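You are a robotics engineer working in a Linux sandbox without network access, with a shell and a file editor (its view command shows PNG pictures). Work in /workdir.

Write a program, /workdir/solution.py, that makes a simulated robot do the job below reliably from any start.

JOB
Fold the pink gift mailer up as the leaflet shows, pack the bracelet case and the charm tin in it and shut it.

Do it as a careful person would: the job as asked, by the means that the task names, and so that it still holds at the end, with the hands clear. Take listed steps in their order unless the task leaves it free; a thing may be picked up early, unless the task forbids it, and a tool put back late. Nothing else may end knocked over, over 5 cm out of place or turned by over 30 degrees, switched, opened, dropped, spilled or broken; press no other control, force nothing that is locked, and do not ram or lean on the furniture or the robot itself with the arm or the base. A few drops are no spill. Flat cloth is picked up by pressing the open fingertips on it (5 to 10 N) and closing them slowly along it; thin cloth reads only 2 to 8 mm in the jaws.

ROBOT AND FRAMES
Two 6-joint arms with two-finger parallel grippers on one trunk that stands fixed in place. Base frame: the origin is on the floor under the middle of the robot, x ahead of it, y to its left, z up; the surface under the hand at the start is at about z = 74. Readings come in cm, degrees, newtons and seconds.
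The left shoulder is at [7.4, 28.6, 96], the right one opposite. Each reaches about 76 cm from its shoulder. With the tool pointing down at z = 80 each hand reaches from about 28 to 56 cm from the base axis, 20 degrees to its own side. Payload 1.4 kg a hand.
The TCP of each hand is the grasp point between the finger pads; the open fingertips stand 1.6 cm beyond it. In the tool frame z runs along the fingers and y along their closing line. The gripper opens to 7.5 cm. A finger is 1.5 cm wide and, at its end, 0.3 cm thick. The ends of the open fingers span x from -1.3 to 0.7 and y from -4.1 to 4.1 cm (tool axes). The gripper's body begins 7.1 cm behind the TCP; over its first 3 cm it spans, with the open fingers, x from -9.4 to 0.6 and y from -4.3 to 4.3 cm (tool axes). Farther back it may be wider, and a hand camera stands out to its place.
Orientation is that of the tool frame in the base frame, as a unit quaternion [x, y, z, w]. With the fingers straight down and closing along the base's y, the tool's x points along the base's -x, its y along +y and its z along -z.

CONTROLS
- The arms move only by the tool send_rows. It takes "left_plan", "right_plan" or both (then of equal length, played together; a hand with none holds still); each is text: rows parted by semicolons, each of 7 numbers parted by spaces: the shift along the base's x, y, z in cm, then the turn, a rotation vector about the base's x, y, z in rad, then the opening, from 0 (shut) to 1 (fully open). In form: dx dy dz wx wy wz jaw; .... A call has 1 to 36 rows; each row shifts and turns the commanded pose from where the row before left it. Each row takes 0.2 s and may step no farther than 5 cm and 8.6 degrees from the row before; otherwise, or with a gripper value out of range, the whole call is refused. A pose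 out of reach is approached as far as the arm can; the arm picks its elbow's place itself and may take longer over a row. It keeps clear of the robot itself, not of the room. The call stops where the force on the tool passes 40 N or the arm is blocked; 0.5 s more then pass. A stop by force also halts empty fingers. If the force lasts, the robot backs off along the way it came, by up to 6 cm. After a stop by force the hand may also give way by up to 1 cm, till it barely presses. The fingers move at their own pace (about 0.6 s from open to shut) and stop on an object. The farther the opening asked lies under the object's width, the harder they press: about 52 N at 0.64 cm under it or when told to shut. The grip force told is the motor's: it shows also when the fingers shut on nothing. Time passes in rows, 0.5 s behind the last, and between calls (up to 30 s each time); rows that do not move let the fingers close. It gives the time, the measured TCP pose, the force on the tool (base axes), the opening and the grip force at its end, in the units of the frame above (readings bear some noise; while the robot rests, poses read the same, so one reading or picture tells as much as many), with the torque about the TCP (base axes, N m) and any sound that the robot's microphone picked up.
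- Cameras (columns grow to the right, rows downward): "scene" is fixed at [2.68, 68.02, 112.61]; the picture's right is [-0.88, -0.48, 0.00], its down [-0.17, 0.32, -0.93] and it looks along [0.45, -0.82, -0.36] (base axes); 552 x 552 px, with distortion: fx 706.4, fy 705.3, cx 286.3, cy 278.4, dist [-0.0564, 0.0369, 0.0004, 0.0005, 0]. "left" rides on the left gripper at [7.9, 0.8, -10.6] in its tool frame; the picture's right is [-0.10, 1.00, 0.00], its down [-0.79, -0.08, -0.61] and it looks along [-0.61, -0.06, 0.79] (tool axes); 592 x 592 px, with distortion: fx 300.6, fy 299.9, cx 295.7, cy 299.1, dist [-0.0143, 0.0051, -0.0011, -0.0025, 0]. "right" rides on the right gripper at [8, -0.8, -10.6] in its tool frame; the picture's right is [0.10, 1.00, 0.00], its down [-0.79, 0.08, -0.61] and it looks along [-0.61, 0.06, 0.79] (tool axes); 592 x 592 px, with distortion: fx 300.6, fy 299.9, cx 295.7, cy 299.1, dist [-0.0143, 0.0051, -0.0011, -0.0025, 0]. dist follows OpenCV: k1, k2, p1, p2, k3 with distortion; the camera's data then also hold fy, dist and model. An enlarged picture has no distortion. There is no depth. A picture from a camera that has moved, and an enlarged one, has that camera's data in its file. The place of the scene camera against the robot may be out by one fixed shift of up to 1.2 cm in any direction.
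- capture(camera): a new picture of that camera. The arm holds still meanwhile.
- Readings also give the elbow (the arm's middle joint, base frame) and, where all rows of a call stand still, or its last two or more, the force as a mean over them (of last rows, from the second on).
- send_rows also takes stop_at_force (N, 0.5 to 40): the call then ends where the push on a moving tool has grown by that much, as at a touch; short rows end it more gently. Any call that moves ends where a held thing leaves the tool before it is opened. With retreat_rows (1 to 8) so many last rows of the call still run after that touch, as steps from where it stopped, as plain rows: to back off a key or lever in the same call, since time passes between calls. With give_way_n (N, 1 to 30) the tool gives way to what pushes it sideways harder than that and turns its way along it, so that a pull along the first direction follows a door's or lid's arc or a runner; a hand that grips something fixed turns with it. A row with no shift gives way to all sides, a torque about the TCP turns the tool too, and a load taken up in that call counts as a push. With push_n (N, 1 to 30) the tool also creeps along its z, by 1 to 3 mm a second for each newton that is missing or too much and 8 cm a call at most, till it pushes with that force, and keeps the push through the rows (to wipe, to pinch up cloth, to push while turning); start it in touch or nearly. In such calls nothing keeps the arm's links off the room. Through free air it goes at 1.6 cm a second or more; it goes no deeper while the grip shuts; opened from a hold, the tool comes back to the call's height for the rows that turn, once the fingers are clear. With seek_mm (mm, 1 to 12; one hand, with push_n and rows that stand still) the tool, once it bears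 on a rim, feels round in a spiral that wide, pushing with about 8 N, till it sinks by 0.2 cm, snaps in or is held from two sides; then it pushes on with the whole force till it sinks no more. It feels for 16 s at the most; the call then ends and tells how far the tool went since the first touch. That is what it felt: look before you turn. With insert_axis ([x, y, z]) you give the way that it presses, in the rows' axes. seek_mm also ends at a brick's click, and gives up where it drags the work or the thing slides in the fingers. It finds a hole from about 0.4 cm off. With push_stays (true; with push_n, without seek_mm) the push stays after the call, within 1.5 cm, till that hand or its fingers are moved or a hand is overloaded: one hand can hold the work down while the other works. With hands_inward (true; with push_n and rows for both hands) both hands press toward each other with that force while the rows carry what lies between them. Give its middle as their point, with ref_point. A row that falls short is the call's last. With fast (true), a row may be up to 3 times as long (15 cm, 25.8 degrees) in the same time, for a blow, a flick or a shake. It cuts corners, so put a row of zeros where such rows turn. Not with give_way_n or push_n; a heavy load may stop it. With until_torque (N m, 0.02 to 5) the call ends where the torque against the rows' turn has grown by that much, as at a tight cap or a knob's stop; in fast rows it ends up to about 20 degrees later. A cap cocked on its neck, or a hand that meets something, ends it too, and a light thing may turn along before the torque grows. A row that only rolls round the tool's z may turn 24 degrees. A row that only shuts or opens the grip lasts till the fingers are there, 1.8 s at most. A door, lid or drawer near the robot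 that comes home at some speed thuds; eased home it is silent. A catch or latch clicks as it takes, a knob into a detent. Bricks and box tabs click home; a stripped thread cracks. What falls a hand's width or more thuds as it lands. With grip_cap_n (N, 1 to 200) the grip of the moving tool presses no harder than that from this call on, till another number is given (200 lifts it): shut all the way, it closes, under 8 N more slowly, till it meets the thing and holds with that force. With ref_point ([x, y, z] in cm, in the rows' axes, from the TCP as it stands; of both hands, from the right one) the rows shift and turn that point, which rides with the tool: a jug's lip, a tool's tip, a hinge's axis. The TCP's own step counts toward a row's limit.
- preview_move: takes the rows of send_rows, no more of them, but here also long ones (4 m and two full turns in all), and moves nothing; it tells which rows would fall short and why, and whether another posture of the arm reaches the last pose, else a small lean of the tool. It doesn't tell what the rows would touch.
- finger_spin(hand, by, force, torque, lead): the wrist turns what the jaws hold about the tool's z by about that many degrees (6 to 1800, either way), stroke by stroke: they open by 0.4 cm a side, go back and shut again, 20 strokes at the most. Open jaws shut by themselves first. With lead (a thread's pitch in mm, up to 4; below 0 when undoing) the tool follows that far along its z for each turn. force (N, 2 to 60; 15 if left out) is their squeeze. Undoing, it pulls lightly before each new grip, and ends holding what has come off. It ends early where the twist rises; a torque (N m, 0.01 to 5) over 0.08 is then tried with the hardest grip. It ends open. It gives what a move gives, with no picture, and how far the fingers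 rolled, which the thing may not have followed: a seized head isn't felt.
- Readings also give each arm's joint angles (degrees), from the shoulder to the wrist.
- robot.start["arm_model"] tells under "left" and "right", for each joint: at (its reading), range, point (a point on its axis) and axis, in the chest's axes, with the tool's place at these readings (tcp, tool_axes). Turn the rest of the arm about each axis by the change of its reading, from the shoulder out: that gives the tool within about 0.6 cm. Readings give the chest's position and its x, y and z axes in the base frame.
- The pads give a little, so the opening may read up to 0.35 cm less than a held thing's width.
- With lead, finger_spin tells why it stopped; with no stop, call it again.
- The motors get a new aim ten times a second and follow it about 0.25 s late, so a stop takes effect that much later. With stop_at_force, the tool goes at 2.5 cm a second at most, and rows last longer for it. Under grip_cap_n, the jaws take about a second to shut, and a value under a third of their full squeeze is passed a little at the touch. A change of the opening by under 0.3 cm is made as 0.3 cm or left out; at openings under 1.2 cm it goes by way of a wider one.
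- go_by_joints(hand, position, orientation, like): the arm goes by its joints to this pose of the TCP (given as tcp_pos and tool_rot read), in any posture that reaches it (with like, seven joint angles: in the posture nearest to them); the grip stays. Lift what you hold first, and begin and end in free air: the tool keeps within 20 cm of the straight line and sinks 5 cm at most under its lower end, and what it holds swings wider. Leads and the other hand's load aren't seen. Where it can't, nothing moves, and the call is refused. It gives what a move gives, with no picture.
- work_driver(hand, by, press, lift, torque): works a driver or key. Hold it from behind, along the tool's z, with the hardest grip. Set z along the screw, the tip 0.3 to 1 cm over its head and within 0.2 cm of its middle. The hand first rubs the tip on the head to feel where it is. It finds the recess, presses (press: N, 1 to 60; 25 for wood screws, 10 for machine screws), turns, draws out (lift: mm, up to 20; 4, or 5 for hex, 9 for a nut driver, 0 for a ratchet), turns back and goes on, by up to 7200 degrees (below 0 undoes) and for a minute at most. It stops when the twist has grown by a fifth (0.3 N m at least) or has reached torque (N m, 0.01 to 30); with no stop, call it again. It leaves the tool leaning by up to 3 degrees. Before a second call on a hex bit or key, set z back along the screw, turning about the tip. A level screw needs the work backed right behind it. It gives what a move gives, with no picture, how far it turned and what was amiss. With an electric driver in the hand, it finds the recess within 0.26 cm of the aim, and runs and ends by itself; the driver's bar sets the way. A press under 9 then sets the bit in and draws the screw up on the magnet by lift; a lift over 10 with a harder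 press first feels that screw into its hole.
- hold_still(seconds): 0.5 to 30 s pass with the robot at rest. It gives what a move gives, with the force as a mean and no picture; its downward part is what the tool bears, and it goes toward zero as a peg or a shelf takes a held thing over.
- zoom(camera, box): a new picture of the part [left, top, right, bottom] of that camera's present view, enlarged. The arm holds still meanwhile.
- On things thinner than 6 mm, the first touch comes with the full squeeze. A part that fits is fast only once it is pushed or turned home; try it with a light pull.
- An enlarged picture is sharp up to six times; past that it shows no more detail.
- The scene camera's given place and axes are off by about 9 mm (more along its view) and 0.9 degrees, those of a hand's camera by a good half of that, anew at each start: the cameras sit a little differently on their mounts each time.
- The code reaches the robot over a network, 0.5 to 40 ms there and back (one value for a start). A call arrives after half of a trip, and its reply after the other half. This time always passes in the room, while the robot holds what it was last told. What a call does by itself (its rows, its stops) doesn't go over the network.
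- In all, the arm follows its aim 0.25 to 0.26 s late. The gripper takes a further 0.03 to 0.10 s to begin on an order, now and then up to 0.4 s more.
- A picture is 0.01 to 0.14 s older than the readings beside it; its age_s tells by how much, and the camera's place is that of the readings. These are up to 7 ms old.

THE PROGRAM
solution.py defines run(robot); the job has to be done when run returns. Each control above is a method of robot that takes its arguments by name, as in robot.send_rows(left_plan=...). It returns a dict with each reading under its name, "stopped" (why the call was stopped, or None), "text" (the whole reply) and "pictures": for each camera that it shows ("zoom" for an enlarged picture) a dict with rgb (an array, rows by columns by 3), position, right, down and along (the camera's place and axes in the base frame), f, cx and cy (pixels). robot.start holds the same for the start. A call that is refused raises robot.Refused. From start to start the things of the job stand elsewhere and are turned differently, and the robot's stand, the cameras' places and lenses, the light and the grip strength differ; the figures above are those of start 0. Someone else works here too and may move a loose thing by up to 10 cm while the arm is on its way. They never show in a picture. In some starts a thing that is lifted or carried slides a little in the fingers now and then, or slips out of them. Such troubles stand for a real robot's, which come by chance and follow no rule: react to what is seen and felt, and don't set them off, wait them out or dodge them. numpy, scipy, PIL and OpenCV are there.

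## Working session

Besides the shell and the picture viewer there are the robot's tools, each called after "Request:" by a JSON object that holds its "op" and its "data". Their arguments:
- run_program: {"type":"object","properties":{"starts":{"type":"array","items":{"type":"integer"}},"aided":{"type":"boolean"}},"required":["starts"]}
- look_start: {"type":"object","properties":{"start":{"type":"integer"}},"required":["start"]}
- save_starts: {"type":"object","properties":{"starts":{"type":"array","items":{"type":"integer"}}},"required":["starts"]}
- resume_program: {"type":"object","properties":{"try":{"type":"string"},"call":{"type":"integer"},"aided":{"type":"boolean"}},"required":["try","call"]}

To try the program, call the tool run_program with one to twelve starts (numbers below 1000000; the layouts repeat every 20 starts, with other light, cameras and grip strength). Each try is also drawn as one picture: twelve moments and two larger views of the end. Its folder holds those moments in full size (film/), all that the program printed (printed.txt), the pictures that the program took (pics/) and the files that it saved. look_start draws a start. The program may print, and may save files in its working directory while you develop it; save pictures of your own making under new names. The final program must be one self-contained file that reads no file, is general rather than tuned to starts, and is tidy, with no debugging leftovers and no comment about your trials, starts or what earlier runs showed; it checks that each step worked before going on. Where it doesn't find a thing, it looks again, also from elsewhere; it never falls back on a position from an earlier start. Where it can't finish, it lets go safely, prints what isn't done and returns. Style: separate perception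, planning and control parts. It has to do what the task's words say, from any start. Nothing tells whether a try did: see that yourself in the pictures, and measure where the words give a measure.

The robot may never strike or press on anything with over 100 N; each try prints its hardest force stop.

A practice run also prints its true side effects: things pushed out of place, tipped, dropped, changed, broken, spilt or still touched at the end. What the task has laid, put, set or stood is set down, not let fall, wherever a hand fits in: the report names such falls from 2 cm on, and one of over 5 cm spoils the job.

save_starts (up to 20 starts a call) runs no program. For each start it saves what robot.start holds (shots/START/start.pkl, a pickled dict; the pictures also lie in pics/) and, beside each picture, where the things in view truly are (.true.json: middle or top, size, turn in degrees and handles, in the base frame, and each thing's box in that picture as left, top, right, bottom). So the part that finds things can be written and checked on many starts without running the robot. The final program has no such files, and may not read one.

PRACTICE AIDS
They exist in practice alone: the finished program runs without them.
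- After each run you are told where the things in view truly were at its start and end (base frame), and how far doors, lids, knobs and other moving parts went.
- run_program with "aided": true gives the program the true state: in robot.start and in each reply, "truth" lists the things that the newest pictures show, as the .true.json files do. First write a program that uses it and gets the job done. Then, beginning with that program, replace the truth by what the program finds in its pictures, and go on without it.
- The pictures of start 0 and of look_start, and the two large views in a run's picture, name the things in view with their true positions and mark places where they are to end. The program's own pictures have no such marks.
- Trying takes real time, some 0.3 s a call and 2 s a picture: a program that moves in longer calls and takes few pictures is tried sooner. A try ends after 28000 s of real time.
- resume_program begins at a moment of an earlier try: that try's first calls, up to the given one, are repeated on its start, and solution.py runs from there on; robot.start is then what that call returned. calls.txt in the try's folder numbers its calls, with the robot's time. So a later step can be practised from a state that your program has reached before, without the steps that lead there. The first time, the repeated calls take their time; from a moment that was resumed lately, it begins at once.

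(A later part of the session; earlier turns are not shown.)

```bash
cd /workdir; cat src/f_packing.py src/g_job.py
```

```text
CARRY_HEIGHT = 8.8


class Packer(Folder):
    """Sliding things and the mailer about on the table, and packing."""

    def in_mailer(self, points, mailer=None):
        """Places on the table in the mailer's axes."""
        x, y, yaw = self.pose if mailer is None else mailer
        return (np.asarray(points) - (x, y)) @ turn(EZ, yaw)[:2, :2]

    def shoulder_bearing(self, hand, place):
        dx, dy = self.control.arms[hand].points[0][:2] - place
        return np.degrees(np.arctan2(dy, dx))

    def obstacles(self, besides=None):
        """Points on all that a hand has to keep clear of while it handles one thing."""
        card = surface_points(self.estimate.frames(), 0.5)
        others = [np.c_[thing.corners(*seen), np.full(len(thing.outline), TABLE + thing.height)]
                  for thing, seen in self.sightings.items() if thing is not besides]
        return np.vstack([card[card[:, 2] > TABLE + 0.8], *others])

    def first_possible(self, hand, choices, obstacles, least=0.0):
        """The first of (choice, stations) whose stations are all within reach and clear, else the one that lacks least."""
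        best = None
        for choice, stations in choices:
            if not any(touches(station, obstacles) for station in stations):
                lack = max(self.control.crowding(hand, station) for station in stations)
                if lack == 0:
                    return choice
                if lack < least:
                    best, least = choice, lack
        return best

    def base_height(self, place):
        """The height of what a thing lies on."""
        card = surface_points(self.estimate.frames(), 0.5)
        return CARD * (np.linalg.norm(card - (*place, TABLE), axis=1).min() < 1.0)

    def find_thing(self, thing):
        """Looks at a thing from close by; where it has gone, looks about for it."""
        hand = thing.hand
        self.park(OTHER[hand])
        self.rise(hand)
        for _ in range(3):
            if thing in self.sightings:
                place = self.sightings[thing][0]
                bearing = self.shoulder_bearing(hand, place)
                for swerve in (0, -OWN[hand] * 50):
                    views = [on_table((*place, 1), bearing + 180 + swerve, lean, bearing, JAW, ref=SIGHT) for lean in range(0, 60, 8)]
                    view = self.first_possible(hand, [(view, [view]) for view in views], self.obstacles(thing))
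                    pictures = [self.picture_from(hand, view)] if view else []
                    self.room.see_table(self.estimate.views(pictures))
                    if view and self.note_things(pictures, [thing]):
                        if np.linalg.norm(self.sightings[thing][0] - place) < 4:
                            return self.sightings[thing]
                        break
                else:
                    del self.sightings[thing]
            else:
                self.note_things(self.pictures_of_table(), [thing])
        raise Trouble(f"the {thing.name} is not to be seen")

    def slide_thing(self, thing, goal):
        """Draws a thing over the table with a fingertip on its top."""
        hand, (place, _) = thing.hand, self.sightings[thing]
        bearing, top = self.shoulder_bearing(hand, place), thing.height + self.base_height(place)
        ahead = 0.3 * thing.width / 2 * unit(goal - place)

        def press(spot, height, grip, push=(0, 0, 0)):
            return on_table((*spot + ahead, top + height), *grip, 0, push)

        grips = [(bearing + 180, lean, bearing) for lean in (0, 10, 20, 30)]
        grips += [(bearing + OWN[hand] * 90, lean, bearing) for lean in (0, 20, 38, 46, 54)]
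        grips += [(-OWN[hand] * heading, lean, 0) for lean in (0, 12, 24, 36) for heading in (90, 45)]
        grip = self.first_possible(hand, [(grip, [press(spot, height, grip) for spot in (place, goal) for height in (-1, 5)])
                                          for grip in grips], self.obstacles(thing), 2.0)
        if grip is None:
            raise Trouble(f"the {thing.name} is out of reach")
        self.come_over(hand, press(place, 5, grip), max(self.travel_height(), TABLE + 7))
        self.control.move(hand, press(place, 1.5, grip), grip_cap_n=200)
        self.control.settle(hand, press(place, 1.5, grip), tries=1, within=0.4)
        lift = self.control.bear_down(hand, press(place, 0, grip, (0, 0, -12)), 0.9)
        shares = np.linspace(0, 1, 2 + int(np.linalg.norm(goal - place) / 2))[1:]
        drag = (*4 * unit(goal - place), -12)
        self.control.press_along(hand, [press(place + share * (goal - place), 0, grip, drag) for share in shares], lift, chunk=2)
        self.control.move(hand, press(goal, 0.8, grip), press(goal, 5, grip), step=1)
        self.sightings[thing] = (goal, self.sightings[thing][1])

    def in_the_way(self, thing, place, goal):
        """Whether a thing would meet the mailer on its way to a pose, or the hands that work at its ends there."""
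        card = surface_points(panel_frames(np.eye(4), self.estimate.angles), 1.0)[:, :2]
        swept = min(np.linalg.norm(card - self.in_mailer(place, self.pose + share * (goal - self.pose)), axis=1).min()
                    - (2.5 if share > 0.5 else 5 * share) for share in np.linspace(0.1, 1, 10))
        u, v = self.in_mailer(place, goal)
        return swept < thing.radius or (abs(u) < 5 + thing.radius and -37 - thing.radius < v < 24 + thing.radius)

    def clear_way(self, goal):
        for thing in THINGS:
            for _ in range(3):
                if thing not in self.sightings or not self.in_the_way(thing, self.sightings[thing][0], goal):
                    break
                place = spot = self.find_thing(thing)[0]
                outward = vec(0, np.sign(place[1] - goal[1] + 6))
                while self.in_the_way(thing, spot, goal):
                    spot = spot + outward
                if spot is not place:
                    self.slide_thing(thing, spot + 2 * outward)
                    self.find_thing(thing)

    def slide_mailer(self, goal):
        """Draws the mailer over the table with a fingertip near a corner of its floor and one near a corner of its lid."""
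        start, control, force = self.pose, self.control, 12
        corners = {"left": ((6.8, 5.8), (-6.8, 5.8), (5, 3.5), (-5, 3.5), (4, 1), (-4, 1), (0, 0)),
                   "right": ((-6.5, -25.8), (6.5, -25.8), (-4, -24), (4, -24), (0, -19))}

        def press(hand, share, height, grip, push=0):
            (spot, heading, lean), s = grip, OWN[hand]
            point, here, there = (self.at((*spot, 0), 0, mailer=start + part * (goal - start)).point[:2] for part in (share, 0, 1))
            way = unit(there - here) * min(4 * share, np.linalg.norm(there - here), 1)
            creep = 0.12 * (point - here) + 0.5 * way
            return on_table((*point + creep, CARD + height), -s * heading, lean, s * (180 - heading), 0, push * vec(*0.45 * way, -1))

        grips, lifts, walls = {}, {}, self.obstacles()
        slip = min(1.5 / (np.linalg.norm(goal[:2] - start[:2]) + 0.1), 0.5)
        for hand in HANDS:
            choices = [(spot, heading, lean) for spot in corners[hand] for lean in (16, 8, 24) for heading in (70, 90, 50, 110)]
            grips[hand] = self.first_possible(hand, (
                (grip, [press(hand, share, height, grip, push) for share in (0, 1) for height, push in ((0, force), (7, 0))])
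                for grip in choices if not any(touches(press(hand, share, 0, grip), walls, margin=1.0) for share in (0, slip))),
                walls[:0], 1.5)
            if grips[hand] is None:
                raise Trouble("the mailer is out of reach")
        self.park("right")
        for hand, grip in grips.items():
            self.come_over(hand, press(hand, 0, 4, grip), max(self.travel_height(), TABLE + 5))
            control.move(hand, press(hand, 0, 1.6, grip))
            control.settle(hand, press(hand, 0, 1.6, grip), tries=1)
            lifts[hand] = control.bear_down(hand, press(hand, 0, 0, grip, force), 1.0)
        count = 3 + int(max(np.abs(goal - start) / (2, 2, 5)))
        for share in np.linspace(0, 1, count)[1:]:
            control.move_both(step=0.6, **{hand: [press(hand, share, lifts[hand], grip, force)] for hand, grip in grips.items()})
            for hand in HANDS:
                lifts[hand] += np.clip((control.force(hand)[2] - force) / 35, -0.3, 0.4)
        control.move_both(step=1, **{hand: [press(hand, 1, height, grip) for height in (1, 4)] for hand, grip in grips.items()})
        self.estimate.place(goal, 1.5, 5)

    def holds(self, thing):
        return abs(self.control.opening(thing.hand) - thing.width + 0.15) < 0.6

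    def packed(self, thing):
        """Whether a thing lies within the tray, clear of where the wings and the flap go."""
        if thing not in self.sightings:
            return False
        u, v = self.in_mailer(thing.corners(*self.sightings[thing])).T
        return np.abs(u).max() < 7.3 and np.abs(v + 0.2).max() < 5.8

    def room_for(self, thing):
        """The best place for a thing in the tray (mailer axes)."""
        if thing is CASE or not self.packed(CASE):
            return vec(2.8, -0.2) if thing is CASE else vec(-3.7, -0.2)
        case = self.in_mailer(CASE.corners(*self.sightings[CASE])).astype(np.float32)
        spots = [(u, v) for u in np.arange(-4.2, 4.3, 0.6) for v in np.arange(-2.6, 2.3, 0.6)]
        return vec(*max(spots, key=lambda s: min(-cv2.pointPolygonTest(case, s, True), 3.8) - 0.05 * np.hypot(*s)))

    def plan_carry(self, thing):
        """Heading of the pick, lean, and heading of the put; None if the thing cannot be taken where it lies."""
        hand, (place, yaw), spot = thing.hand, self.sightings[thing], self.room_for(thing)
        facing = self.shoulder_bearing(hand, place) + 180
        if thing is CASE:
            picks, puts, leans = (facing + wrap(yaw - facing, 180), facing + wrap(yaw - facing, 180) + 180), (90,), (22, 28, 14, 5)
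        else:
            picks, puts, leans = facing + vec(0, -30, 30, -60, 60, -90), (0, -90, -45, 45), (12, 22, 0)
        low = 0.6 + self.base_height(place)
        return self.first_possible(hand, (
            ((pick, lean, put), [on_table((*place, z), pick, lean, pick + 180, JAW) for z in (low, 3.5, 6.5, 9)]
             + [self.at((*spot, z), put, lean, put + 180, thing.width + 0.8) for z in (0.9, 9)])
            for lean in leans for pick in picks for put in puts), self.obstacles(thing))

    def take(self, thing, heading, lean):
        """Grips a thing low by its sides; says whether that worked."""
        hand, control, (place, yaw) = thing.hand, self.control, self.sightings[thing]
        self.come_over(hand, on_table((*place, 9), heading, lean, heading + 180, JAW), max(self.travel_height(), TABLE + 9))
        control.move(hand, on_table((*place, 5.5), heading, lean, heading + 180, JAW), grip_cap_n=200)
        if self.note_things([control.picture(hand)], [thing]):
            if np.linalg.norm(self.sightings[thing][0] - place) > 1.5:
                return False
            heading += wrap(self.sightings[thing][1] - yaw, 180) * (thing is CASE)
            place = self.sightings[thing][0]
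        low = on_table((*place, 0.4 + 0.01 * lean + self.base_height(place)), heading, lean, heading + 180, JAW)
        control.move(hand, low.shifted(2.5 * EZ))
        control.settle(hand, low.shifted(2.5 * EZ), tries=1, within=0.3)
        control.move(hand, control.station[hand].shifted(-2.5 * EZ), step=1)
        if carry(control.pose(hand), TIP)[2] < low.point[2] + 0.9:
            control.settle(hand, low)
            control.grip(hand, 0)
        if not self.holds(thing):
            self.let_go(hand, JAW)
        return self.holds(thing)

    def carry_in(self, thing, heading, lean):
        """Sets the thing in the hand down in the tray; goes no farther with it once it has slipped out."""
        hand, control, spot = thing.hand, self.control, self.room_for(thing)

        def over(z):
            return self.at((*spot, z), heading, lean, heading + 180, 0)

        control.move(hand, control.station[hand].shifted((TABLE + CARRY_HEIGHT - control.station[hand].point[2]) * EZ), step=2)
        if self.holds(thing):
            control.swing(**{hand: over(CARRY_HEIGHT)})
        if self.holds(thing):
            control.settle(hand, over(CARRY_HEIGHT))
            control.move(hand, control.station[hand].shifted((2.5 - CARRY_HEIGHT) * EZ), step=2)
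        if self.holds(thing):
            control.move(hand, over(0.75 + 0.01 * lean), step=0.6)
            control.settle(hand, over(0.75 + 0.01 * lean))
            self.sightings[thing] = (over(0).point[:2], self.pose[2] + heading)
        control.grip(hand, thing.width + 0.8, rows=4)
        self.rise(hand)

    def pack(self, thing):
        """Carries a thing into the tray, or first draws it to where it can be taken."""
        hand, control = thing.hand, self.control
        place, _ = self.find_thing(thing)
        if self.packed(thing):
            return
        plan = self.plan_carry(thing)
        if plan is None:
            handy = vec(max(36, self.room.edge + 8), OWN[hand] * np.clip(abs(place[1]), 38, 44))
            self.slide_thing(thing, place + np.clip(handy - place, -16, 16))
            return
        pick, lean, put = plan
        if not self.take(thing, pick, lean):
            return
        taken_at = control.station[hand]
        with self.checked(hand, 0):
            try:
                self.carry_in(thing, put, lean)
            except Trouble:
                if self.holds(thing):
                    self.come_over(hand, taken_at, TABLE + CARRY_HEIGHT)
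                    control.move(hand, taken_at, step=1.5)
                raise
        self.find_thing(thing)


MOST_TRIES = 10
COVER_RANGES = {"back": (10, 94), "lid": (0, 94), "flap": (40, 100), "far wing": (20, 100), "near wing": (20, 100)}


class Job(Packer):
    """The order of the work: each step is chosen by what the last look showed."""

    def __init__(self, robot):
        super().__init__(robot)
        self.overbend = {}
        self.tries = Counter()
        self.calibrated = self.pressed = False

    def bring_mailer(self, left=(), right=()):
        """Slides the mailer square to the robot, to where each hand reaches some places and the stands leave room."""
        card = surface_points(panel_frames(frame(None, TABLE * EZ), self.estimate.angles), 1.0)

        def fault(pose, margin):
            x, y, yaw = pose
            lacks = [self.room.edge + 8.5 - x, self.room.overlap(carry(frame(turn(EZ, yaw), (x, y, 0)), card)) + 0.8]
            crowding = [self.control.crowding(hand, self.at(*place, mailer=pose + (shift, 0, 0)))
                        for hand, places in zip(HANDS, (left, right)) for place in places for shift in (-margin, margin)]
            return max(0, max(lacks) + margin, *crowding) + (abs(yaw) > 4 or not 3.5 < y < 14)

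        if fault(self.pose, 0.3) == 0:
            return
        goal = min((vec(x, y, 0) for x in np.arange(27, 44) for y in (6, 9, 12)),
                   key=lambda pose: 10 * fault(pose, 1.3) + abs(pose[0] - 38.5) + 0.5 * pose[1])
        for _ in range(3):
            if fault(self.pose, 0.3) <= fault(goal, 0.9) or (np.abs(self.pose - goal) < (0.6, 1.5, 2)).all():
                break
            self.clear_way(goal)
            with self.checked("left", -3, self.standing(*EARS)):
                self.slide_mailer(goal)

    def bring_side(self, side):
        self.bring_mailer(left=[((side * 11.5, 4, 0.5), -90, 4.5, 90 - side * 90, JAW, (0, 0, -28)),
                                ((side * 15.9, 5.5, 0.6), -90, 22, 90 + 5 * side, 0)],
                          right=[((0, -6, 0), 70, 25, -100, 0)])

    def bring_wing(self, side):
        self.bring_mailer(left=[((0, -17, 0), -90, 38, 90, 0)],
                          right=[((side * 10.3, -22, 0.5), 90, 4.5, 90 - side * 90, JAW, (0, 0, -28)),
                                 ((side * 14.6, -23.5, 0.6), 90, 36, -90, 0)])

    def bring_ear(self, side, end):
        sweeper, holder = HANDS[::end]
        self.bring_mailer(**{sweeper: [((side * 11.4, end * 12, z), -end * 90, 38, end * 90, 0) for z in (2.5, 9)],
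                             holder: [((side * 9.2 * (not self.locked), -end * 4.4, 4.0), end * 90, 35, -end * 90, 4)]})

    def bring_front(self):
        self.bring_mailer(left=[((0, 21.5, z), 0, 48, 90, 0) for z in (0.5, 9)] + [((0, 7.3, 1.6), 0)],
                          right=[((-9.3, -1.8, 1.3), 90, 30, -90, 4), ((-5.5, 7.9, 6.2), -45, 45, -105, 0, (0, -5, -27))])

    def bring_lid(self):
        self.bring_mailer(left=[((0, 7.3, 3.8), 0)],
                          right=[((0, -29, 2.3), 0, 90 - self.angle("flap"), -90, 3), ((0, -21, 16.5), 0, -16, -90, 3)])

    def bend_for(self, hinge, rest, most):
        """How far to bend a crease for it to rest at an angle; farther each time it has come back short."""
        if hinge in self.overbend:
            self.overbend[hinge] += np.clip((rest - self.angle(hinge)) / 0.657, 3, 8) * (self.angle(hinge) > rest - 20)
        return int(min(self.overbend.setdefault(hinge, 10 + rest / 0.657), most))

    def push_for(self, hinge):
        """How hard to bear on a panel's edge; harder each time it has slipped away."""
        return min(6 + 1.5 * self.tries[f"fold the {hinge}"], 12)

    def set_out(self):
        self.calibrate()
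        self.bring_side(1)
        self.calibrate()
        self.calibrated = True

    def lift_inner(self):
        with self.checked("left", 6, {"inner": (0, 24)}):
            self.park("right")
            self.lift_edge("left", Crease(0, INNER_Y, 90, 5.47), 0)

    def fold_side(self, side):
        hinge = SIDES[side] + " side"
        self.bring_side(side)
        if self.angle(hinge) < 5:
            with self.checked("left", 0, {hinge: (0, 24)}, side):
                self.park("right")
                self.lift_edge("left", Crease(side * SIDE_X, 4, 90 - side * 90, 5.73), -90)
        if self.angle(hinge) >= 5:
            with self.checked("left", 0, {hinge: (0, 100)}, side):
                self.come_over("left", self.at((side * 15, 6, 3), -90, 22, 90, 0))
                self.hold_down("right", 0, -6, 70, 25, -100)
                self.fold_over("left", Crease(side * SIDE_X, 5.5, 90 - side * 90, 5.73), -90, 22, 90 + 5 * side,
                               min(self.angle(hinge), 55), self.bend_for(hinge, 83, 150), self.push_for(hinge))

    def fold_ear(self, side, end):
        hinge = f"{SIDES[side]} {'front' if end > 0 else 'back'} ear"
        sweeper, holder = HANDS[::end]
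        self.bring_ear(side, end)
        start, stop = max(self.angle(hinge) - 12, 0), self.bend_for(hinge, 91 if end > 0 else 96, 162)
        brushed = self.standing(*[name for name in HINGES if SIDES[side] + " side" in hinge_chain(name)])
        with self.checked(sweeper, end * 4, brushed | {hinge: (0, 104)}, side):
            self.come_over(sweeper, self.at((side * 11, end * 13, 9), -end * 90, 35, end * 90, 0))
            if self.locked:
                self.pinch_front()
            else:
                self.grip_side(holder, side, -end * 4.4)
            self.sweep_ear(sweeper, side, end, start, stop)
            self.rise(sweeper)
            self.let_go(holder)

    def fold_front(self):
        self.bring_front()
        if any(self.short_of(name + " front ear", 76) for name in SIDES.values()):
            return
        with self.guarded():
            if self.locked:
                self.park("right")
            else:
                self.roll_front()
                self.work_wall_down()
            self.press_tabs()
        if self.control.clicked:
            self.fix(TRAY)
        else:
            self.fixed, self.hoped = set(), TRAY
            self.estimate.expect("front", 52, 4)
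            self.look("left", 6, self.standing(*EARS) | {"front": (0, 70), "roll": (0, 60), "inner": (6, 90)})
        self.look("right", -3, {name + " back ear": (50, 110) for name in SIDES.values()})

    def fold_wing(self, side):
        hinge = SIDES[side] + " wing"
        self.bring_wing(side)
        if self.angle(hinge) < 5:
            with self.checked("right", -18, {hinge: (0, 24)}, side):
                self.park("left")
                self.lift_edge("right", Crease(side * WING_X, -22, 90 - side * 90, 4.9), 90)
        if self.angle(hinge) >= 5:
            with self.checked("right", -18, {hinge: (0, 102)}, side):
                self.come_over("right", self.at((side * 14, -23.5, 3), 90, 36, -90, 0))
                self.hold_down("left", 0, -17, -90, 38, 90)
                self.fold_over("right", Crease(side * WING_X, -23.5, 90 - side * 90, 4.9), 90, 36, -90,
                               min(self.angle(hinge), 55), self.bend_for(hinge, 93, 165), self.push_for(hinge))

    def fold_flap(self):
        crease = Crease(0, FLAP_Y, -90, 4.78)
        if self.angle("flap") < 5:
            with self.checked("right", -24, {"flap": (0, 24)}):
                self.park("left")
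                self.lift_edge("right", crease, 0)
        if self.angle("flap") >= 5:
            with self.checked("right", -24, {"flap": (0, 100)}):
                self.come_over("right", self.at((0, -33, 3), 0, 25, -90, 0))
                self.hold_down("left", 0, -17, -90, 38, 90)
                self.fold_over("right", crease, 0, 25, -90, min(self.angle("flap"), 55),
                               self.bend_for("flap", 65, 130), self.push_for("flap"))

    def fill(self, thing):
        if not any(self.packed(other) for other in THINGS):
            self.bring_lid()
        self.pack(thing)

    def shut(self):
        with self.checked("left", 0):
            self.park("right")
            self.pinch_front()
            if self.lid_lies():
                self.lift_lid()
                self.look("right", -17, {"back": (0, 28), "lid": (-4, 20), "flap": (40, 84)}, alone=False)
            if self.lid_lies():
                raise Trouble("the lid did not stay up")
            self.unsure.update(COVER_RANGES)
            self.raise_back()
            self.close_lid()
            for hinge, angle in COVER.items():
                self.estimate.expect(hinge, angle, 3)
            self.hoped = COVER

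    def press_shut(self):
        with self.checked("left", 0, COVER_RANGES):
            self.fixed, self.hoped = self.fixed - set(COVER), COVER
            self.park("right")
            self.press_lid()
            self.pressed = True

    def short_of(self, hinge, angle):
        """Whether a crease needs more folding; a little less will do once it has been tried three times."""
        return self.angle(hinge) < angle - 3 * max(self.tries[f"fold the {hinge}"] - 2, 0)

    def next_step(self):
        """The first step of the leaflet that is not done, as its name and how to do it; None at the end."""
        if self.room is None:
            return "find the blank", self.survey
        if self.lost:
            return "find the mailer again", self.find_mailer
        if not self.calibrated:
            return "lay out the blank", self.set_out
        if not self.locked and self.angle("inner") < 4:
            return "lift the inner wall", self.lift_inner
        for side, name in SIDES.items():
            if self.short_of(name + " side", 72):
                return f"fold the {name} side", lambda: self.fold_side(side)
        if self.angle("back") < 30:
            for side, name in reversed(SIDES.items()):
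                for end, word, least in ((1, "front", 81), (-1, "back", 89 if self.control.clicked else 70)):
                    if self.short_of(f"{name} {word} ear", least):
                        return f"fold the {name} {word} ear", lambda: self.fold_ear(side, end)
            if not self.control.clicked:
                return "roll the front wall and lock its tabs", self.fold_front
            for side, name in SIDES.items():
                if self.short_of(name + " wing", 88):
                    return f"fold the {name} wing", lambda: self.fold_wing(side)
            if self.short_of("flap", 54):
                return "fold the flap", self.fold_flap
            for thing in THINGS:
                if not self.packed(thing):
                    return f"pack the {thing.name}", lambda: self.fill(thing)
        if self.angle("back") + self.angle("lid") < 150:
            return "shut the lid", self.shut
        return None if self.closed and self.pressed else ("press the lid home", self.press_shut)

    def work(self):
        """Does step after step; returns the name of the one at which it had to give up, if any."""
        while step := self.next_step():
            name, do = step
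            self.tries[name] += 1
            if self.tries[name] > MOST_TRIES:
                return name
            try:
                do()
            except Trouble as trouble:
                print(f"Could not {name}: {trouble}.")
                self.back_off()
                self.lost = True
        return None


def run(robot):
    job = Job(robot)
    undone = job.work()
    with suppress(Trouble):
        job.park(*HANDS)
    print(f"Not done: {undone}, and the steps after it." if undone else "The mailer is folded, packed and shut.")
```

```bash
cd /workdir; cat dev/harness.py; cat dev/sub.py; cat /tmp/sol_drive.py; cat solution.py; cat dev/sum2.sh
```

```text
import sys, glob, pickle, os, time, traceback
import numpy as np
np.set_printoptions(precision=2, suppress=True, linewidth=200)
for f in sorted(glob.glob('/workdir/src/*.py')): exec(compile(open(f).read(), f, 'exec'), globals())
TN={'left side':'far side','right side':'near side','left front ear':'far front ear','right front ear':'near front ear','left back ear':'far back ear','right back ear':'near back ear','front wall':'front','wall top':'roll','inner wall':'inner','back wall':'back','lid':'lid','lid flap':'flap','left lid wing':'far wing','right lid wing':'near wing'}
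SH={'far side':'fS','near side':'nS','far front ear':'fFE','near front ear':'nFE','far back ear':'fBE','near back ear':'nBE','front':'F','roll':'R','inner':'I','back':'B','lid':'L','flap':'Fl','far wing':'fW','near wing':'nW'}
LOG=None
def log(*a):
    global LOG
    if LOG is None: LOG=open('log.txt','w')
    print(*a,file=LOG,flush=True)
class Spy:
    """Wraps the robot: counts calls, keeps the truth, logs sounds."""
    def __init__(s,r): s.r=r; s.start=r.start; s.Refused=r.Refused; s.n=0; s.T={}; s.fresh=set(); s.note(r.start); s.t=0
    def note(s,o):
        s.fresh=set()
        for t in o.get('truth',[]):
            n=t['name'].replace('pink gift mailer ',''); n=TN.get(n,n); s.T[n]=t; s.fresh.add(n)
        s.t=o.get('t',getattr(s,'t',0))
    def __getattr__(s,k):
        f=getattr(s.r,k)
        def g(**kw):
            o=f(**kw); s.n+=1; s.note(o)
            if o.get('stopped'): log('  STOP',s.n,o['stopped'][:90],o['left_force'],o['right_force'])
            for l in o['text'].split('\n'):
                if any(w in l for w in ('sound','short','heard','click','reach','thud')): log('  TEXT',s.n,l[:260])
            return o
        return g
    def ang(s): return {h:s.T[h]['now'] for h in HINGES if h in s.T}
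    def box(s):
        m=s.T['pink gift mailer']; return np.array(m['centre']),(m['yaw']%360)-180
    def line(s,only=None):
        if 'pink gift mailer' not in s.T: return ''
        c,y=s.box(); b='box %.1f %.1f %.1f y%.0f t%.0f | '%(*c,y,s.T['pink gift mailer']['tilt']); k=np.r_[c,y/4,s.T['pink gift mailer']['tilt']/4]
        if np.abs(k-s.__dict__.get('lastbox',0)).max()<0.15: b='| '
        else: s.lastbox=k
        return b+' '.join('%s=%.0f%s'%(SH[h],a,'' if h in s.fresh else '?') for h,a in s.ang().items() if abs(a-s.__dict__.setdefault('seen',{}).get(h,0))>0.9 and not s.seen.update({h:a}))
REC=[]
def show(c,tag,*hands):
    out=''
    REC.append(dict(tag=tag,reading={k:v for k,v in c.reading.items() if k not in('pictures','truth','text')},aimed=dict(c.aimed))); pickle.dump((REC,c.arms),open('rec.pkl','wb'))
    for h in hands:
        B=invert(c.estimate.floor); st=c.station[h]; p=carry(B@c.pose(h),st.ref); a=carry(B,st.point); out+=' %s%s lag%s F%s'%(h[0],(p+(0,0,0.15)).round(1),(p-a).round(1),(B[:3,:3]@c.force(h)).round(0))+(' w%.2f g%.0f'%(c.opening(h),c.reading[h+'_grasp_force']) if c.opening(h)>0.1 else '')
    log('#%d %s'%(c.robot.n,tag),out,c.robot.line())
def checkpoint(obj,c,name):
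    """Saves the program's state at the present call, for resume_program."""
    r=c.robot; c.robot=None
    try: pickle.dump(dict(obj=obj,n=r.n,T=r.T),open(f'ck_{name}.pkl','wb'))
    finally: c.robot=r
    log('CHECKPOINT',name,'call',r.n)
def restore(robot,path):
    d=pickle.load(open(path,'rb')); r=Spy(robot); r.n=d['n']; r.T={**d['T'],**r.T}; o=d['obj']; c=getattr(o,'control',o); c.robot=r
    if not hasattr(c,'station'): c.station={h:Station(c.estimate.correction(h,c.aimed[h])@c.sent[h],c.jaw[h]*7.5) for h in HANDS}
    return o,r
def tool(at,heading,lean=0,toward=0,ref=TIP):
    R=turn(vec(-sin(toward),cos(toward),0),lean)@turn(EZ,heading)@FINGERS_DOWN
    return frame(R,np.asarray(at,float)-R@ref)
def M(c,at,heading,lean=0,toward=0,ref=TIP,jaw=None,push=(0,0,0)):
    """Station given in mailer axes, z from the table."""
    x,y,_,_,_,yaw=c.estimate.mean[c.estimate.POSE]
    return Station(frame(turn(EZ,yaw),(x,y,TABLE))@tool(at,heading,lean,toward,ref),jaw,turn(EZ,yaw)@np.array(push,float),ref)
def sync(c):
    cen,yaw=c.robot.box(); e=c.estimate; e.mean[54:56]=cen[:2]; e.mean[59]=yaw
def both(c,step=3.0,rest=0,**kw):
    opts={k:kw.pop(k) for k in list(kw) if k not in HANDS}
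    paths={h:c.rows(h,ps,step) for h,ps in kw.items()}
    return c.play({h:p+p[-1:]*rest for h,p in paths.items()},**opts)
def job_from(robot,path):
    o,r=restore(robot,path)
    if isinstance(o,Control):
        j=Job.__new__(Job); j.control=o; j.estimate=o.estimate; o=j
    return o,o.control,r
def sync(c):
    r=c.robot; cen,yaw=r.box(); e=c.estimate; e.mean[54:56]=cen[:2]
    if abs(wrap(e.mean[59]-yaw))>0.7: e.mean[59]=yaw
    for h,a in r.ang().items(): e.mean[e.index(h)]=a

TRACK=[]
_play=Control.play
def _spy_play(self,paths,*a,**kw):
    last={h:self.aimed[h] for h in paths}
    sl=self.__dict__.setdefault('dev_slack',{h:np.zeros(6) for h in HANDS})
    for h,p in paths.items():
        for st,q in p: sl[h]=np.clip(sl[h]+(q-last[h])/0.6,-1,1); last[h]=q
    _play(self,paths,**kw)
    who=traceback.extract_stack()[-3].name
    for h in paths: TRACK.append((h,who,self.aimed[h],sl[h].copy(),self.joints(h),self.arms[h].gravity(self.joints(h)),self.force(h)))
    pickle.dump(TRACK,open('track.pkl','wb'))
Control.play=_spy_play

def overlay(e,p,scale=1):
    im=cv2.resize(p.rgb[...,::-1],None,fx=scale,fy=scale,interpolation=cv2.INTER_CUBIC).copy(); o=Outline(p,e.camera(p),e.frames())
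    for q,op in zip(o.pixels,o.open): cv2.circle(im,tuple(np.round(((q+0.5)*scale-0.5)*16).astype(int).tolist()),14,(0,255,0) if op else (255,255,0),-1,cv2.LINE_AA,4)
    return im
def sheet(ims,cols,out='/tmp/a.png',size=None):
    ims=[cv2.resize(i,size,interpolation=cv2.INTER_AREA) if size else i for i in ims]
    while len(ims)%cols: ims.append(np.zeros_like(ims[0]))
    cv2.imwrite(out,np.vstack([np.hstack(ims[i:i+cols]) for i in range(0,len(ims),cols)]))
def sync(c):
    r=c.robot; cen,yaw=r.box(); e=c.estimate; e.mean[48:50]=cen[:2]
    if abs(wrap(e.mean[50]-yaw))>0.7: e.mean[50]=yaw
    for h,a in r.ang().items(): e.mean[e.index(h)]=a

# ---------------- generic dev hooks
CFG=dict(override=True,mock=False,n=0)
def where():
    fr=[f for f in traceback.extract_stack() if '/src/' in f.filename and 'control' not in f.filename and f.name!='<lambda>']
    return '%s:%d'%(fr[-1].name,fr[-1].lineno) if fr else ''
def _logged_play(self,paths,*a,**kw):
    try: _play(self,paths,*a,**kw)
    finally:
        if not CFG['mock']:
            out=''; B=invert(self.estimate.floor)
            for h in paths:
                st=self.station[h]; p=carry(B@self.pose(h),st.ref); a=carry(B,st.point)
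                if 'lift_edge' in where(): out+=' r%.1f/%.1f'%tuple(np.degrees(np.arcsin(q[2,1])) for q in (st.pose,self.pose(h)))
                if 'press_tabs' in where() and h=='right': out+=' e%.1f/%.1f'%tuple(np.degrees(np.arcsin(q[2,:3]@unit(vec(-1.02,-0.35,-1)))) for q in (st.pose,self.pose(h)))
                out+=' %s%s lag%s F%s'%(h[0],(p+(0,0,0.15)).round(1),(p-a).round(1),(B[:3,:3]@self.force(h)).round(0))+(' w%.2f g%.0f'%(self.opening(h),self.reading[h+'_grasp_force']) if 0.1<self.opening(h)<7.4 else '')
            log('  #%d %s'%(self.robot.n,where()),re.sub(r'\[ +','[',re.sub(r' +',' ',out)),self.robot.line())
Control.play=_logged_play
_track=Estimate.track; _fit_pose=Estimate.fit_pose; _note=Mover.note_things
def _dev_track(e,pictures,changed):
    r=CFG['job'].control.robot
    if CFG['mock']:
        for h in changed:
            a=e.angles[h]
            if a==90 and h in ('back','lid') or changed[h][0]>30 and a>60: continue
            e.expect(h,{'inner':9,'back':8,'lid':3}.get(h, a if a>60 and 'ear' not in h else 92 if 'ear' in h else 13 if changed[h][1]<50 else 80 if 'side' in h else 93 if 'wing' in h else 65),1)
        return True
    pre=(e.mean.copy(),e.cov.copy()); ok=_track(e,pictures,changed); CFG['n']+=1
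    for p in pictures: p.__dict__.pop('contrast',None)
    pickle.dump(dict(pre=pre,arms=e.arms,pictures=pictures,changed=changed,T=dict(r.T),fresh=set(r.fresh),where=where(),post=e.mean.copy()),open('look_%03d.pkl'%r.n,'wb'))
    s='LOOK #%d %s %s'%(r.n,pictures[0].hand,'ok' if ok else 'FAILED')
    if 'pink gift mailer' in r.T:
        cen,yaw=r.box(); s+=' pose%s err%s'%(e.mean[e.POSE].round(1),(e.mean[e.POSE]-np.r_[cen[:2],yaw]).round(1))
        for h,a in r.ang().items():
            d=e.angles[h]-a
            if h in changed or abs(d)>2.5: s+=' %s=%.0f(%+.1f%s)'%(SH[h],a,d,'' if h in r.fresh else '?')
            if CFG['override'] and abs(d)>4 and h in r.fresh: e.expect(h,a,1); s+='!!'
    else: s+=' pose%s '%e.mean[e.POSE].round(1)+' '.join('%s=%.0f'%(SH[h],e.angles[h]) for h in changed)
    log(s); return ok
Estimate.track=_dev_track
_shows=Estimate.shows
def _dev_shows(e,pictures,angles):
    if CFG['mock']: return True
    r=CFG['job'].control.robot; pre=(e.mean.copy(),e.cov.copy()); ok=_shows(e,pictures,angles)
    for p in pictures: p.__dict__.pop('contrast',None)
    pickle.dump(dict(pre=pre,arms=e.arms,pictures=pictures,changed={},angles=angles,T=dict(r.T),fresh=set(r.fresh),where=where(),post=e.mean.copy()),open('shut_%03d.pkl'%r.n,'wb'))
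    log('LOOK #%d SHOWS %s'%(r.n,ok),' '.join('%s=%.0f'%(SH[h],a) for h,a in r.ang().items() if h in angles)); return ok
Estimate.shows=_dev_shows
def _dev_note(j,pictures,things):
    r=j.control.robot
    if CFG['mock']:
        for th in things:
            if th not in j.sightings and th.name in r.T: j.sightings[th]=(vec(*r.T[th.name]['centre'][:2]),r.T[th.name]['yaw'])
        return things
    seen=_note(j,pictures,things); views=j.estimate.views(pictures)
    for p in pictures: p.__dict__.pop('contrast',None)
    pickle.dump(dict(views=views,names=[t.name for t in things],T=dict(r.T),where=where()),open('thing_%03d.pkl'%r.n,'wb'))
    for th in things:
        s='THING #%d %s %s'%(r.n,th.name,j.sightings[th][0].round(1) if th in seen else 'NOT SEEN')
        if th in seen and th.name in r.T: t=r.T[th.name]; s+=' err%s %.0f tilt%s'%((j.sightings[th][0]-t['centre'][:2]).round(1),wrap(j.sightings[th][1]-t['yaw'],180),t['tilt'])
        log(s)
    return seen
Mover.note_things=_dev_note
def save_job(j,name):
    c=j.control; r=c.robot; c.robot=None; S=j.sightings; j.sightings={t.name:v for t,v in S.items()}; rd=c.reading; c.reading={k:v for k,v in rd.items() if k not in('pictures','truth')}
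    try: pickle.dump(dict(obj=j,n=r.n,T=r.T),open('ck_%03d.pkl'%r.n,'wb'))
    finally: c.robot=r; j.sightings=S; c.reading=rd
def load_job(robot,path):
    d=pickle.load(open(path,'rb')); r=Spy(robot); r.n=d['n']; r.T={**d['T'],**r.T}; j=d['obj']; j.control.robot=r
    j.sightings={t:j.sightings[t.name] for t in THINGS if t.name in j.sightings}
    for k,v in dict(overloads=0,adrift=set()).items(): j.control.__dict__.setdefault(k,v)
    j.control.__dict__.setdefault('clicked',j.__dict__.get('locked',False))
    for k,v in dict(unsure={},hoped={},pressed=False,fixed=set(TRAY) if j.__dict__.get('locked') else set(),lost=False,surveys=1,tries=Counter(),calibrated=True).items(): j.__dict__.setdefault(k,v)
    if j.__dict__.get('closed'): j.fixed|=set(COVER)
    return j
def begin(robot,ck=None,**cfg):
    j=load_job(robot,ck) if ck else Job(Spy(robot))
    CFG.update(job=j,mock=type(robot).__name__=='Mock',**cfg)
    if CFG['mock']: mock_perception(j)
    return j
def mock_perception(j):
    r=j.control.robot
    def fit_pose(e,pictures,wanted=None):
        if j.room is None: cen,yaw=r.box(); e.place((*cen[:2],yaw),1,1)
        return True
    Estimate.fit_pose=fit_pose
    class R(Room):
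        def see_table(s,views): pass
        def __init__(s,views,card,things):
            import __main__; i=__main__.START; s.y=np.arange(-68,68,0.25); E=EDGES[i]; s.edge=E; s.stands=np.where(s.y>-2,E+34.8,np.where(s.y>-36,E+36.5,86))
    globals()['Room']=R; globals()['save_job']=lambda *a:None
    Packer.holds=lambda s,t:True
    _press=Folder.__dict__.get('_press',Folder.press_tabs); Folder._press=_press
    def press(s): _press(s); s.control.clicked=True
    Folder.press_tabs=press
EDGES=[22,30.75,17,16,25,19,23,20,22,20,17,15.5,28.5,14.75,21,24,20,21,24,30.75]
class Halt(BaseException): pass
_next=Job.next_step; _back=Mover.back_off
def _dev_next(j):
    step=_next(j)
    if step is None: log('DONE #%d t=%.0f'%(j.control.robot.n,j.control.robot.t)); return None
    save_job(j,''); log('STEP #%d %s  t=%.0f'%(j.control.robot.n,step[0],j.control.robot.t),j.pose.round(1))
    if CFG.get('until') and CFG['until'] in step[0]: raise Halt
    if j.tries[step[0]]>=CFG['tries']: log('GIVE UP',step[0]); raise Halt
    return step
def _dev_back(j):
    t=sys.exc_info()[1]; log('TROUBLE #%d'%j.control.robot.n,str(t)[:110],' > '.join('%s:%d'%(f.name,f.lineno) for f in traceback.extract_tb(t.__traceback__) if '/src/' in f.filename))
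    CFG['troubles']-=1
    if CFG['troubles']<0: raise Halt
    _back(j)
Job.next_step=_dev_next; Mover.back_off=_dev_back
def drive(j,until=None,tries=4,troubles=2):
    CFG.update(until=until,tries=tries,troubles=troubles)
    try: log('LEFT',j.work()); j.park(*HANDS)
    except Halt: pass
def sub(f,a,b,n=1):
    s=open(f).read(); assert s.count(a)>=1,(f,a); assert n==0 or s.count(a)==n,(f,a,s.count(a)); open(f,'w').write(s.replace(a,b))
def between(f,a,b,new):
    s=open(f).read(); i=s.index(a); k=s.index(b,i); open(f,'w').write(s[:i]+new+s[k:])
A,G,P,C,E,K,J=['/workdir/src/'+n for n in ('a_head.py','b_geometry.py','c_perception.py','d_control.py','e_planning.py','f_packing.py','g_job.py')]
import sys,re; sys.path.insert(0,'/workdir/dev')
from harness import *
def run(robot):
    drive(begin(robot,override=False),tries=5,troubles=4)
import sys,re; sys.path.insert(0,'/workdir/dev')
from harness import *
def run(robot):
    j=begin(robot,'/workdir/runs/070_start16/ck_423.pkl',override=False); c=j.control; r=c.robot
    j.roll_front(); j.park('right')
    c.move('left',j.heel_on_front(7.3,0.2),rest=4,grip_cap_n=12)
    for z in np.arange(7.0,4.9,-0.3):
        c.move('left',j.heel_on_front(z,0.2),step=1); log('   tip',carry(c.pose('left'),TIP)[2]-TABLE)
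        if c.force('left')[2]>14: break
    for push in (12,18,24):
        c.move('left',j.heel_on_front(z+0.5,0.2,push),step=1,rest=2)
        c.move('left',j.heel_on_front(z+0.5,1.3,push),rest=4,grip_cap_n=60)
        c.move('left',j.heel_on_front(z+0.5,0.2,push),rest=5,grip_cap_n=10)
    c.wait(3); log('after',r.ang()['roll'],r.ang()['inner'])
    c.move('left',j.heel_on_front(7.3,2.5),rest=3); j.let_go('left',JAW)
#!/bin/bash
# short summary: no pose errors, only changed hinges
cd /workdir; dev/sum.sh "$@" | sed -E 's/ err\[[^]]*\]//g; s/ R=[0-9]\([^)]*\)//g; s/ I=[0-9]\([^)]*\)//g; s/fold the //; s/ t=[0-9]+//; s/THING (#[0-9]+) (bracelet|charm) /\1 /g; s/work:[0-9]+ > //; s/stopped in row [0-9]+ //; s/a move was cut short: //; s/the force on the tool passed its limit at//; s/\(the readings[^[]*//; s/ \|#[0-9]+( \|)/ |\1/g; s/\(([+-][01]\.[0-9]\??)\)//g' | grep -v "^Could\|^Backing" | cut -c1-${W:-420}
```

```bash
cd /workdir; cp -r src dev/src_ctx13; grep -n "work_wall_down\|press_tabs\|TEXT\|STOP\|TROUBLE" runs/070_start16/log.txt | sed -n '/work_wall_down/,$p' | head -60 | cut -c1-190
```

```text
402:  #445 work_wall_down:434  r[-5.6 1.9 10.6] lag[-0.1 -0. -0.4] F[-1. 0. 1.] | 
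403:  #446 work_wall_down:435  r[-6. 7.9 7.9] lag[-0.5 -0. -0.1] F[-2. -3. 2.] | 
404:  #447 work_wall_down:436  r[-5.6 8. 6.5] lag[-0.1 0.1 -0. ] F[-2. -1. 4.] | 
405:  #448 work_wall_down:438  r[-5.8 7.8 5.8] lag[-0.3 -0.1 -0.4] F[-5. -5. 20.] box 36.3 6.1 74.3 y-1 t1 | R=62 I=118 B=-1
406:  #449 work_wall_down:439  l[-0.1 7.3 2.2] lag[-0.1 0. 0.2] F[-5. 3. 1.] w1.32 g2 | R=65 I=110 nS=89
407:  #450 work_wall_down:442  l[-0.1 7.5 2.2] lag[-0.1 0.2 0.2] F[-3. 2. 2.] w0.90 g12 | R=66 I=114
408:  #451 work_wall_down:443  l[-0.1 7.5 1.6] lag[-0.1 0.2 0. ] F[-0. 1. 14.] w0.91 g11 | R=67 I=113
409:  #452 work_wall_down:438  r[-6. 7.6 5.4] lag[-0.5 -0.3 -0.8] F[-1. -1. 22.] | I=112
410:  #453 work_wall_down:439  l[0.1 7.3 2. ] lag[0.1 0. -0. ] F[5. -2. -1.] w1.32 g1 | F=90 R=69 I=106
411:  #454 work_wall_down:442  l[0. 7.4 2. ] lag[0. 0.1 -0. ] F[1. -0. -0.] w0.91 g10 | I=111
412:  #455 work_wall_down:443  l[0.1 7.6 1.6] lag[0.1 0.3 -0. ] F[-1. 0. 14.] w0.92 g11 box 36.4 6.1 74.2 y-1 t0 | R=71 I=110 fS=88
413:  #456 work_wall_down:438  r[-6. 7.2 4.8] lag[-0.5 -0.7 -1.4] F[1. 3. 23.] | B=-0
414:  #457 work_wall_down:439  l[0. 7.5 1.9] lag[0. 0.2 -0.1] F[1. 0. -3.] w1.30 g0 | I=108
415:  #458 work_wall_down:442  l[-0. 7.4 1.9] lag[-0. 0.1 -0.1] F[2. -0. -0.] w0.92 g7 | R=72
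416:  #459 work_wall_down:443  l[0.1 7.6 1.4] lag[0.1 0.3 -0.2] F[-0. 0. 11.] w0.92 g8 | 
417:  #460 work_wall_down:438  r[-6. 7.2 4.8] lag[-0.5 -0.7 -1.4] F[-1. 3. 24.] | 
418:  #461 work_wall_down:439  l[-0. 7.4 1.9] lag[-0. 0.1 -0.1] F[3. -1. -3.] w1.32 g0 | I=106
419:  #462 work_wall_down:442  l[0. 7.4 1.9] lag[0. 0.1 -0.1] F[2. -1. -0.] w0.88 g26 | R=73
420:  #463 work_wall_down:443  l[0.1 7.5 1.7] lag[0.1 0.2 0.1] F[1. -0. 18.] w0.88 g25 | 
421:  #464 work_wall_down:438  r[-6. 7.2 4.7] lag[-0.5 -0.7 -1.5] F[-2. 1. 24.] | 
422:  #465 work_wall_down:439  l[-0. 7.4 1.9] lag[-0. 0.1 -0.1] F[1. -0. -3.] w1.27 g0 | I=105
423:  #466 work_wall_down:442  l[0. 7.4 1.9] lag[0. 0.1 -0.1] F[2. -1. -0.] w0.92 g9 | 
424:  #467 work_wall_down:443  l[0.1 7.5 1.5] lag[0.1 0.2 -0.1] F[-1. 0. 13.] w0.94 g10 | R=74
425:  #468 work_wall_down:438  r[-6. 7.1 4.6] lag[-0.5 -0.8 -1.6] F[-2. 1. 28.] | R=79 I=102
426:  #469 work_wall_down:439  l[-0. 7.4 1.9] lag[-0. 0.1 -0.1] F[2. -0. -3.] w1.30 g0 | R=80 I=100
427:  TEXT 470 heard: click, click
428:  #470 work_wall_down:442  l[-0. 7.4 1.9] lag[-0. 0.1 -0.1] F[2. -1. -0.] w0.92 g8 | R=81
429:  #471 work_wall_down:443  l[0. 7.5 1.4] lag[0. 0.2 -0.2] F[-0. -0. 11.] w0.94 g8 | 
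430:  #472 work_wall_down:444  r[-5.2 0.2 10.2] lag[0.2 0.3 -0.8] F[8. 21. -20.] box 37.5 -0.2 77.0 y20 t17 | R=85 I=95 B=-2 nBE=93
432:  STOP 474 stopped in row 6 (right hand): the force on the tool passed its limit at 40 N (the reading [-0.5, -4.9, 5.1] [0.5, 3.6, 0.1]
434:TROUBLE #474 a move was cut short: stopped in row 6 (right hand): the force on the tool passed its limit at 40 N (the readi guarded:155 > fold_front:121 > work_wall_down:445 > park:123 >
```

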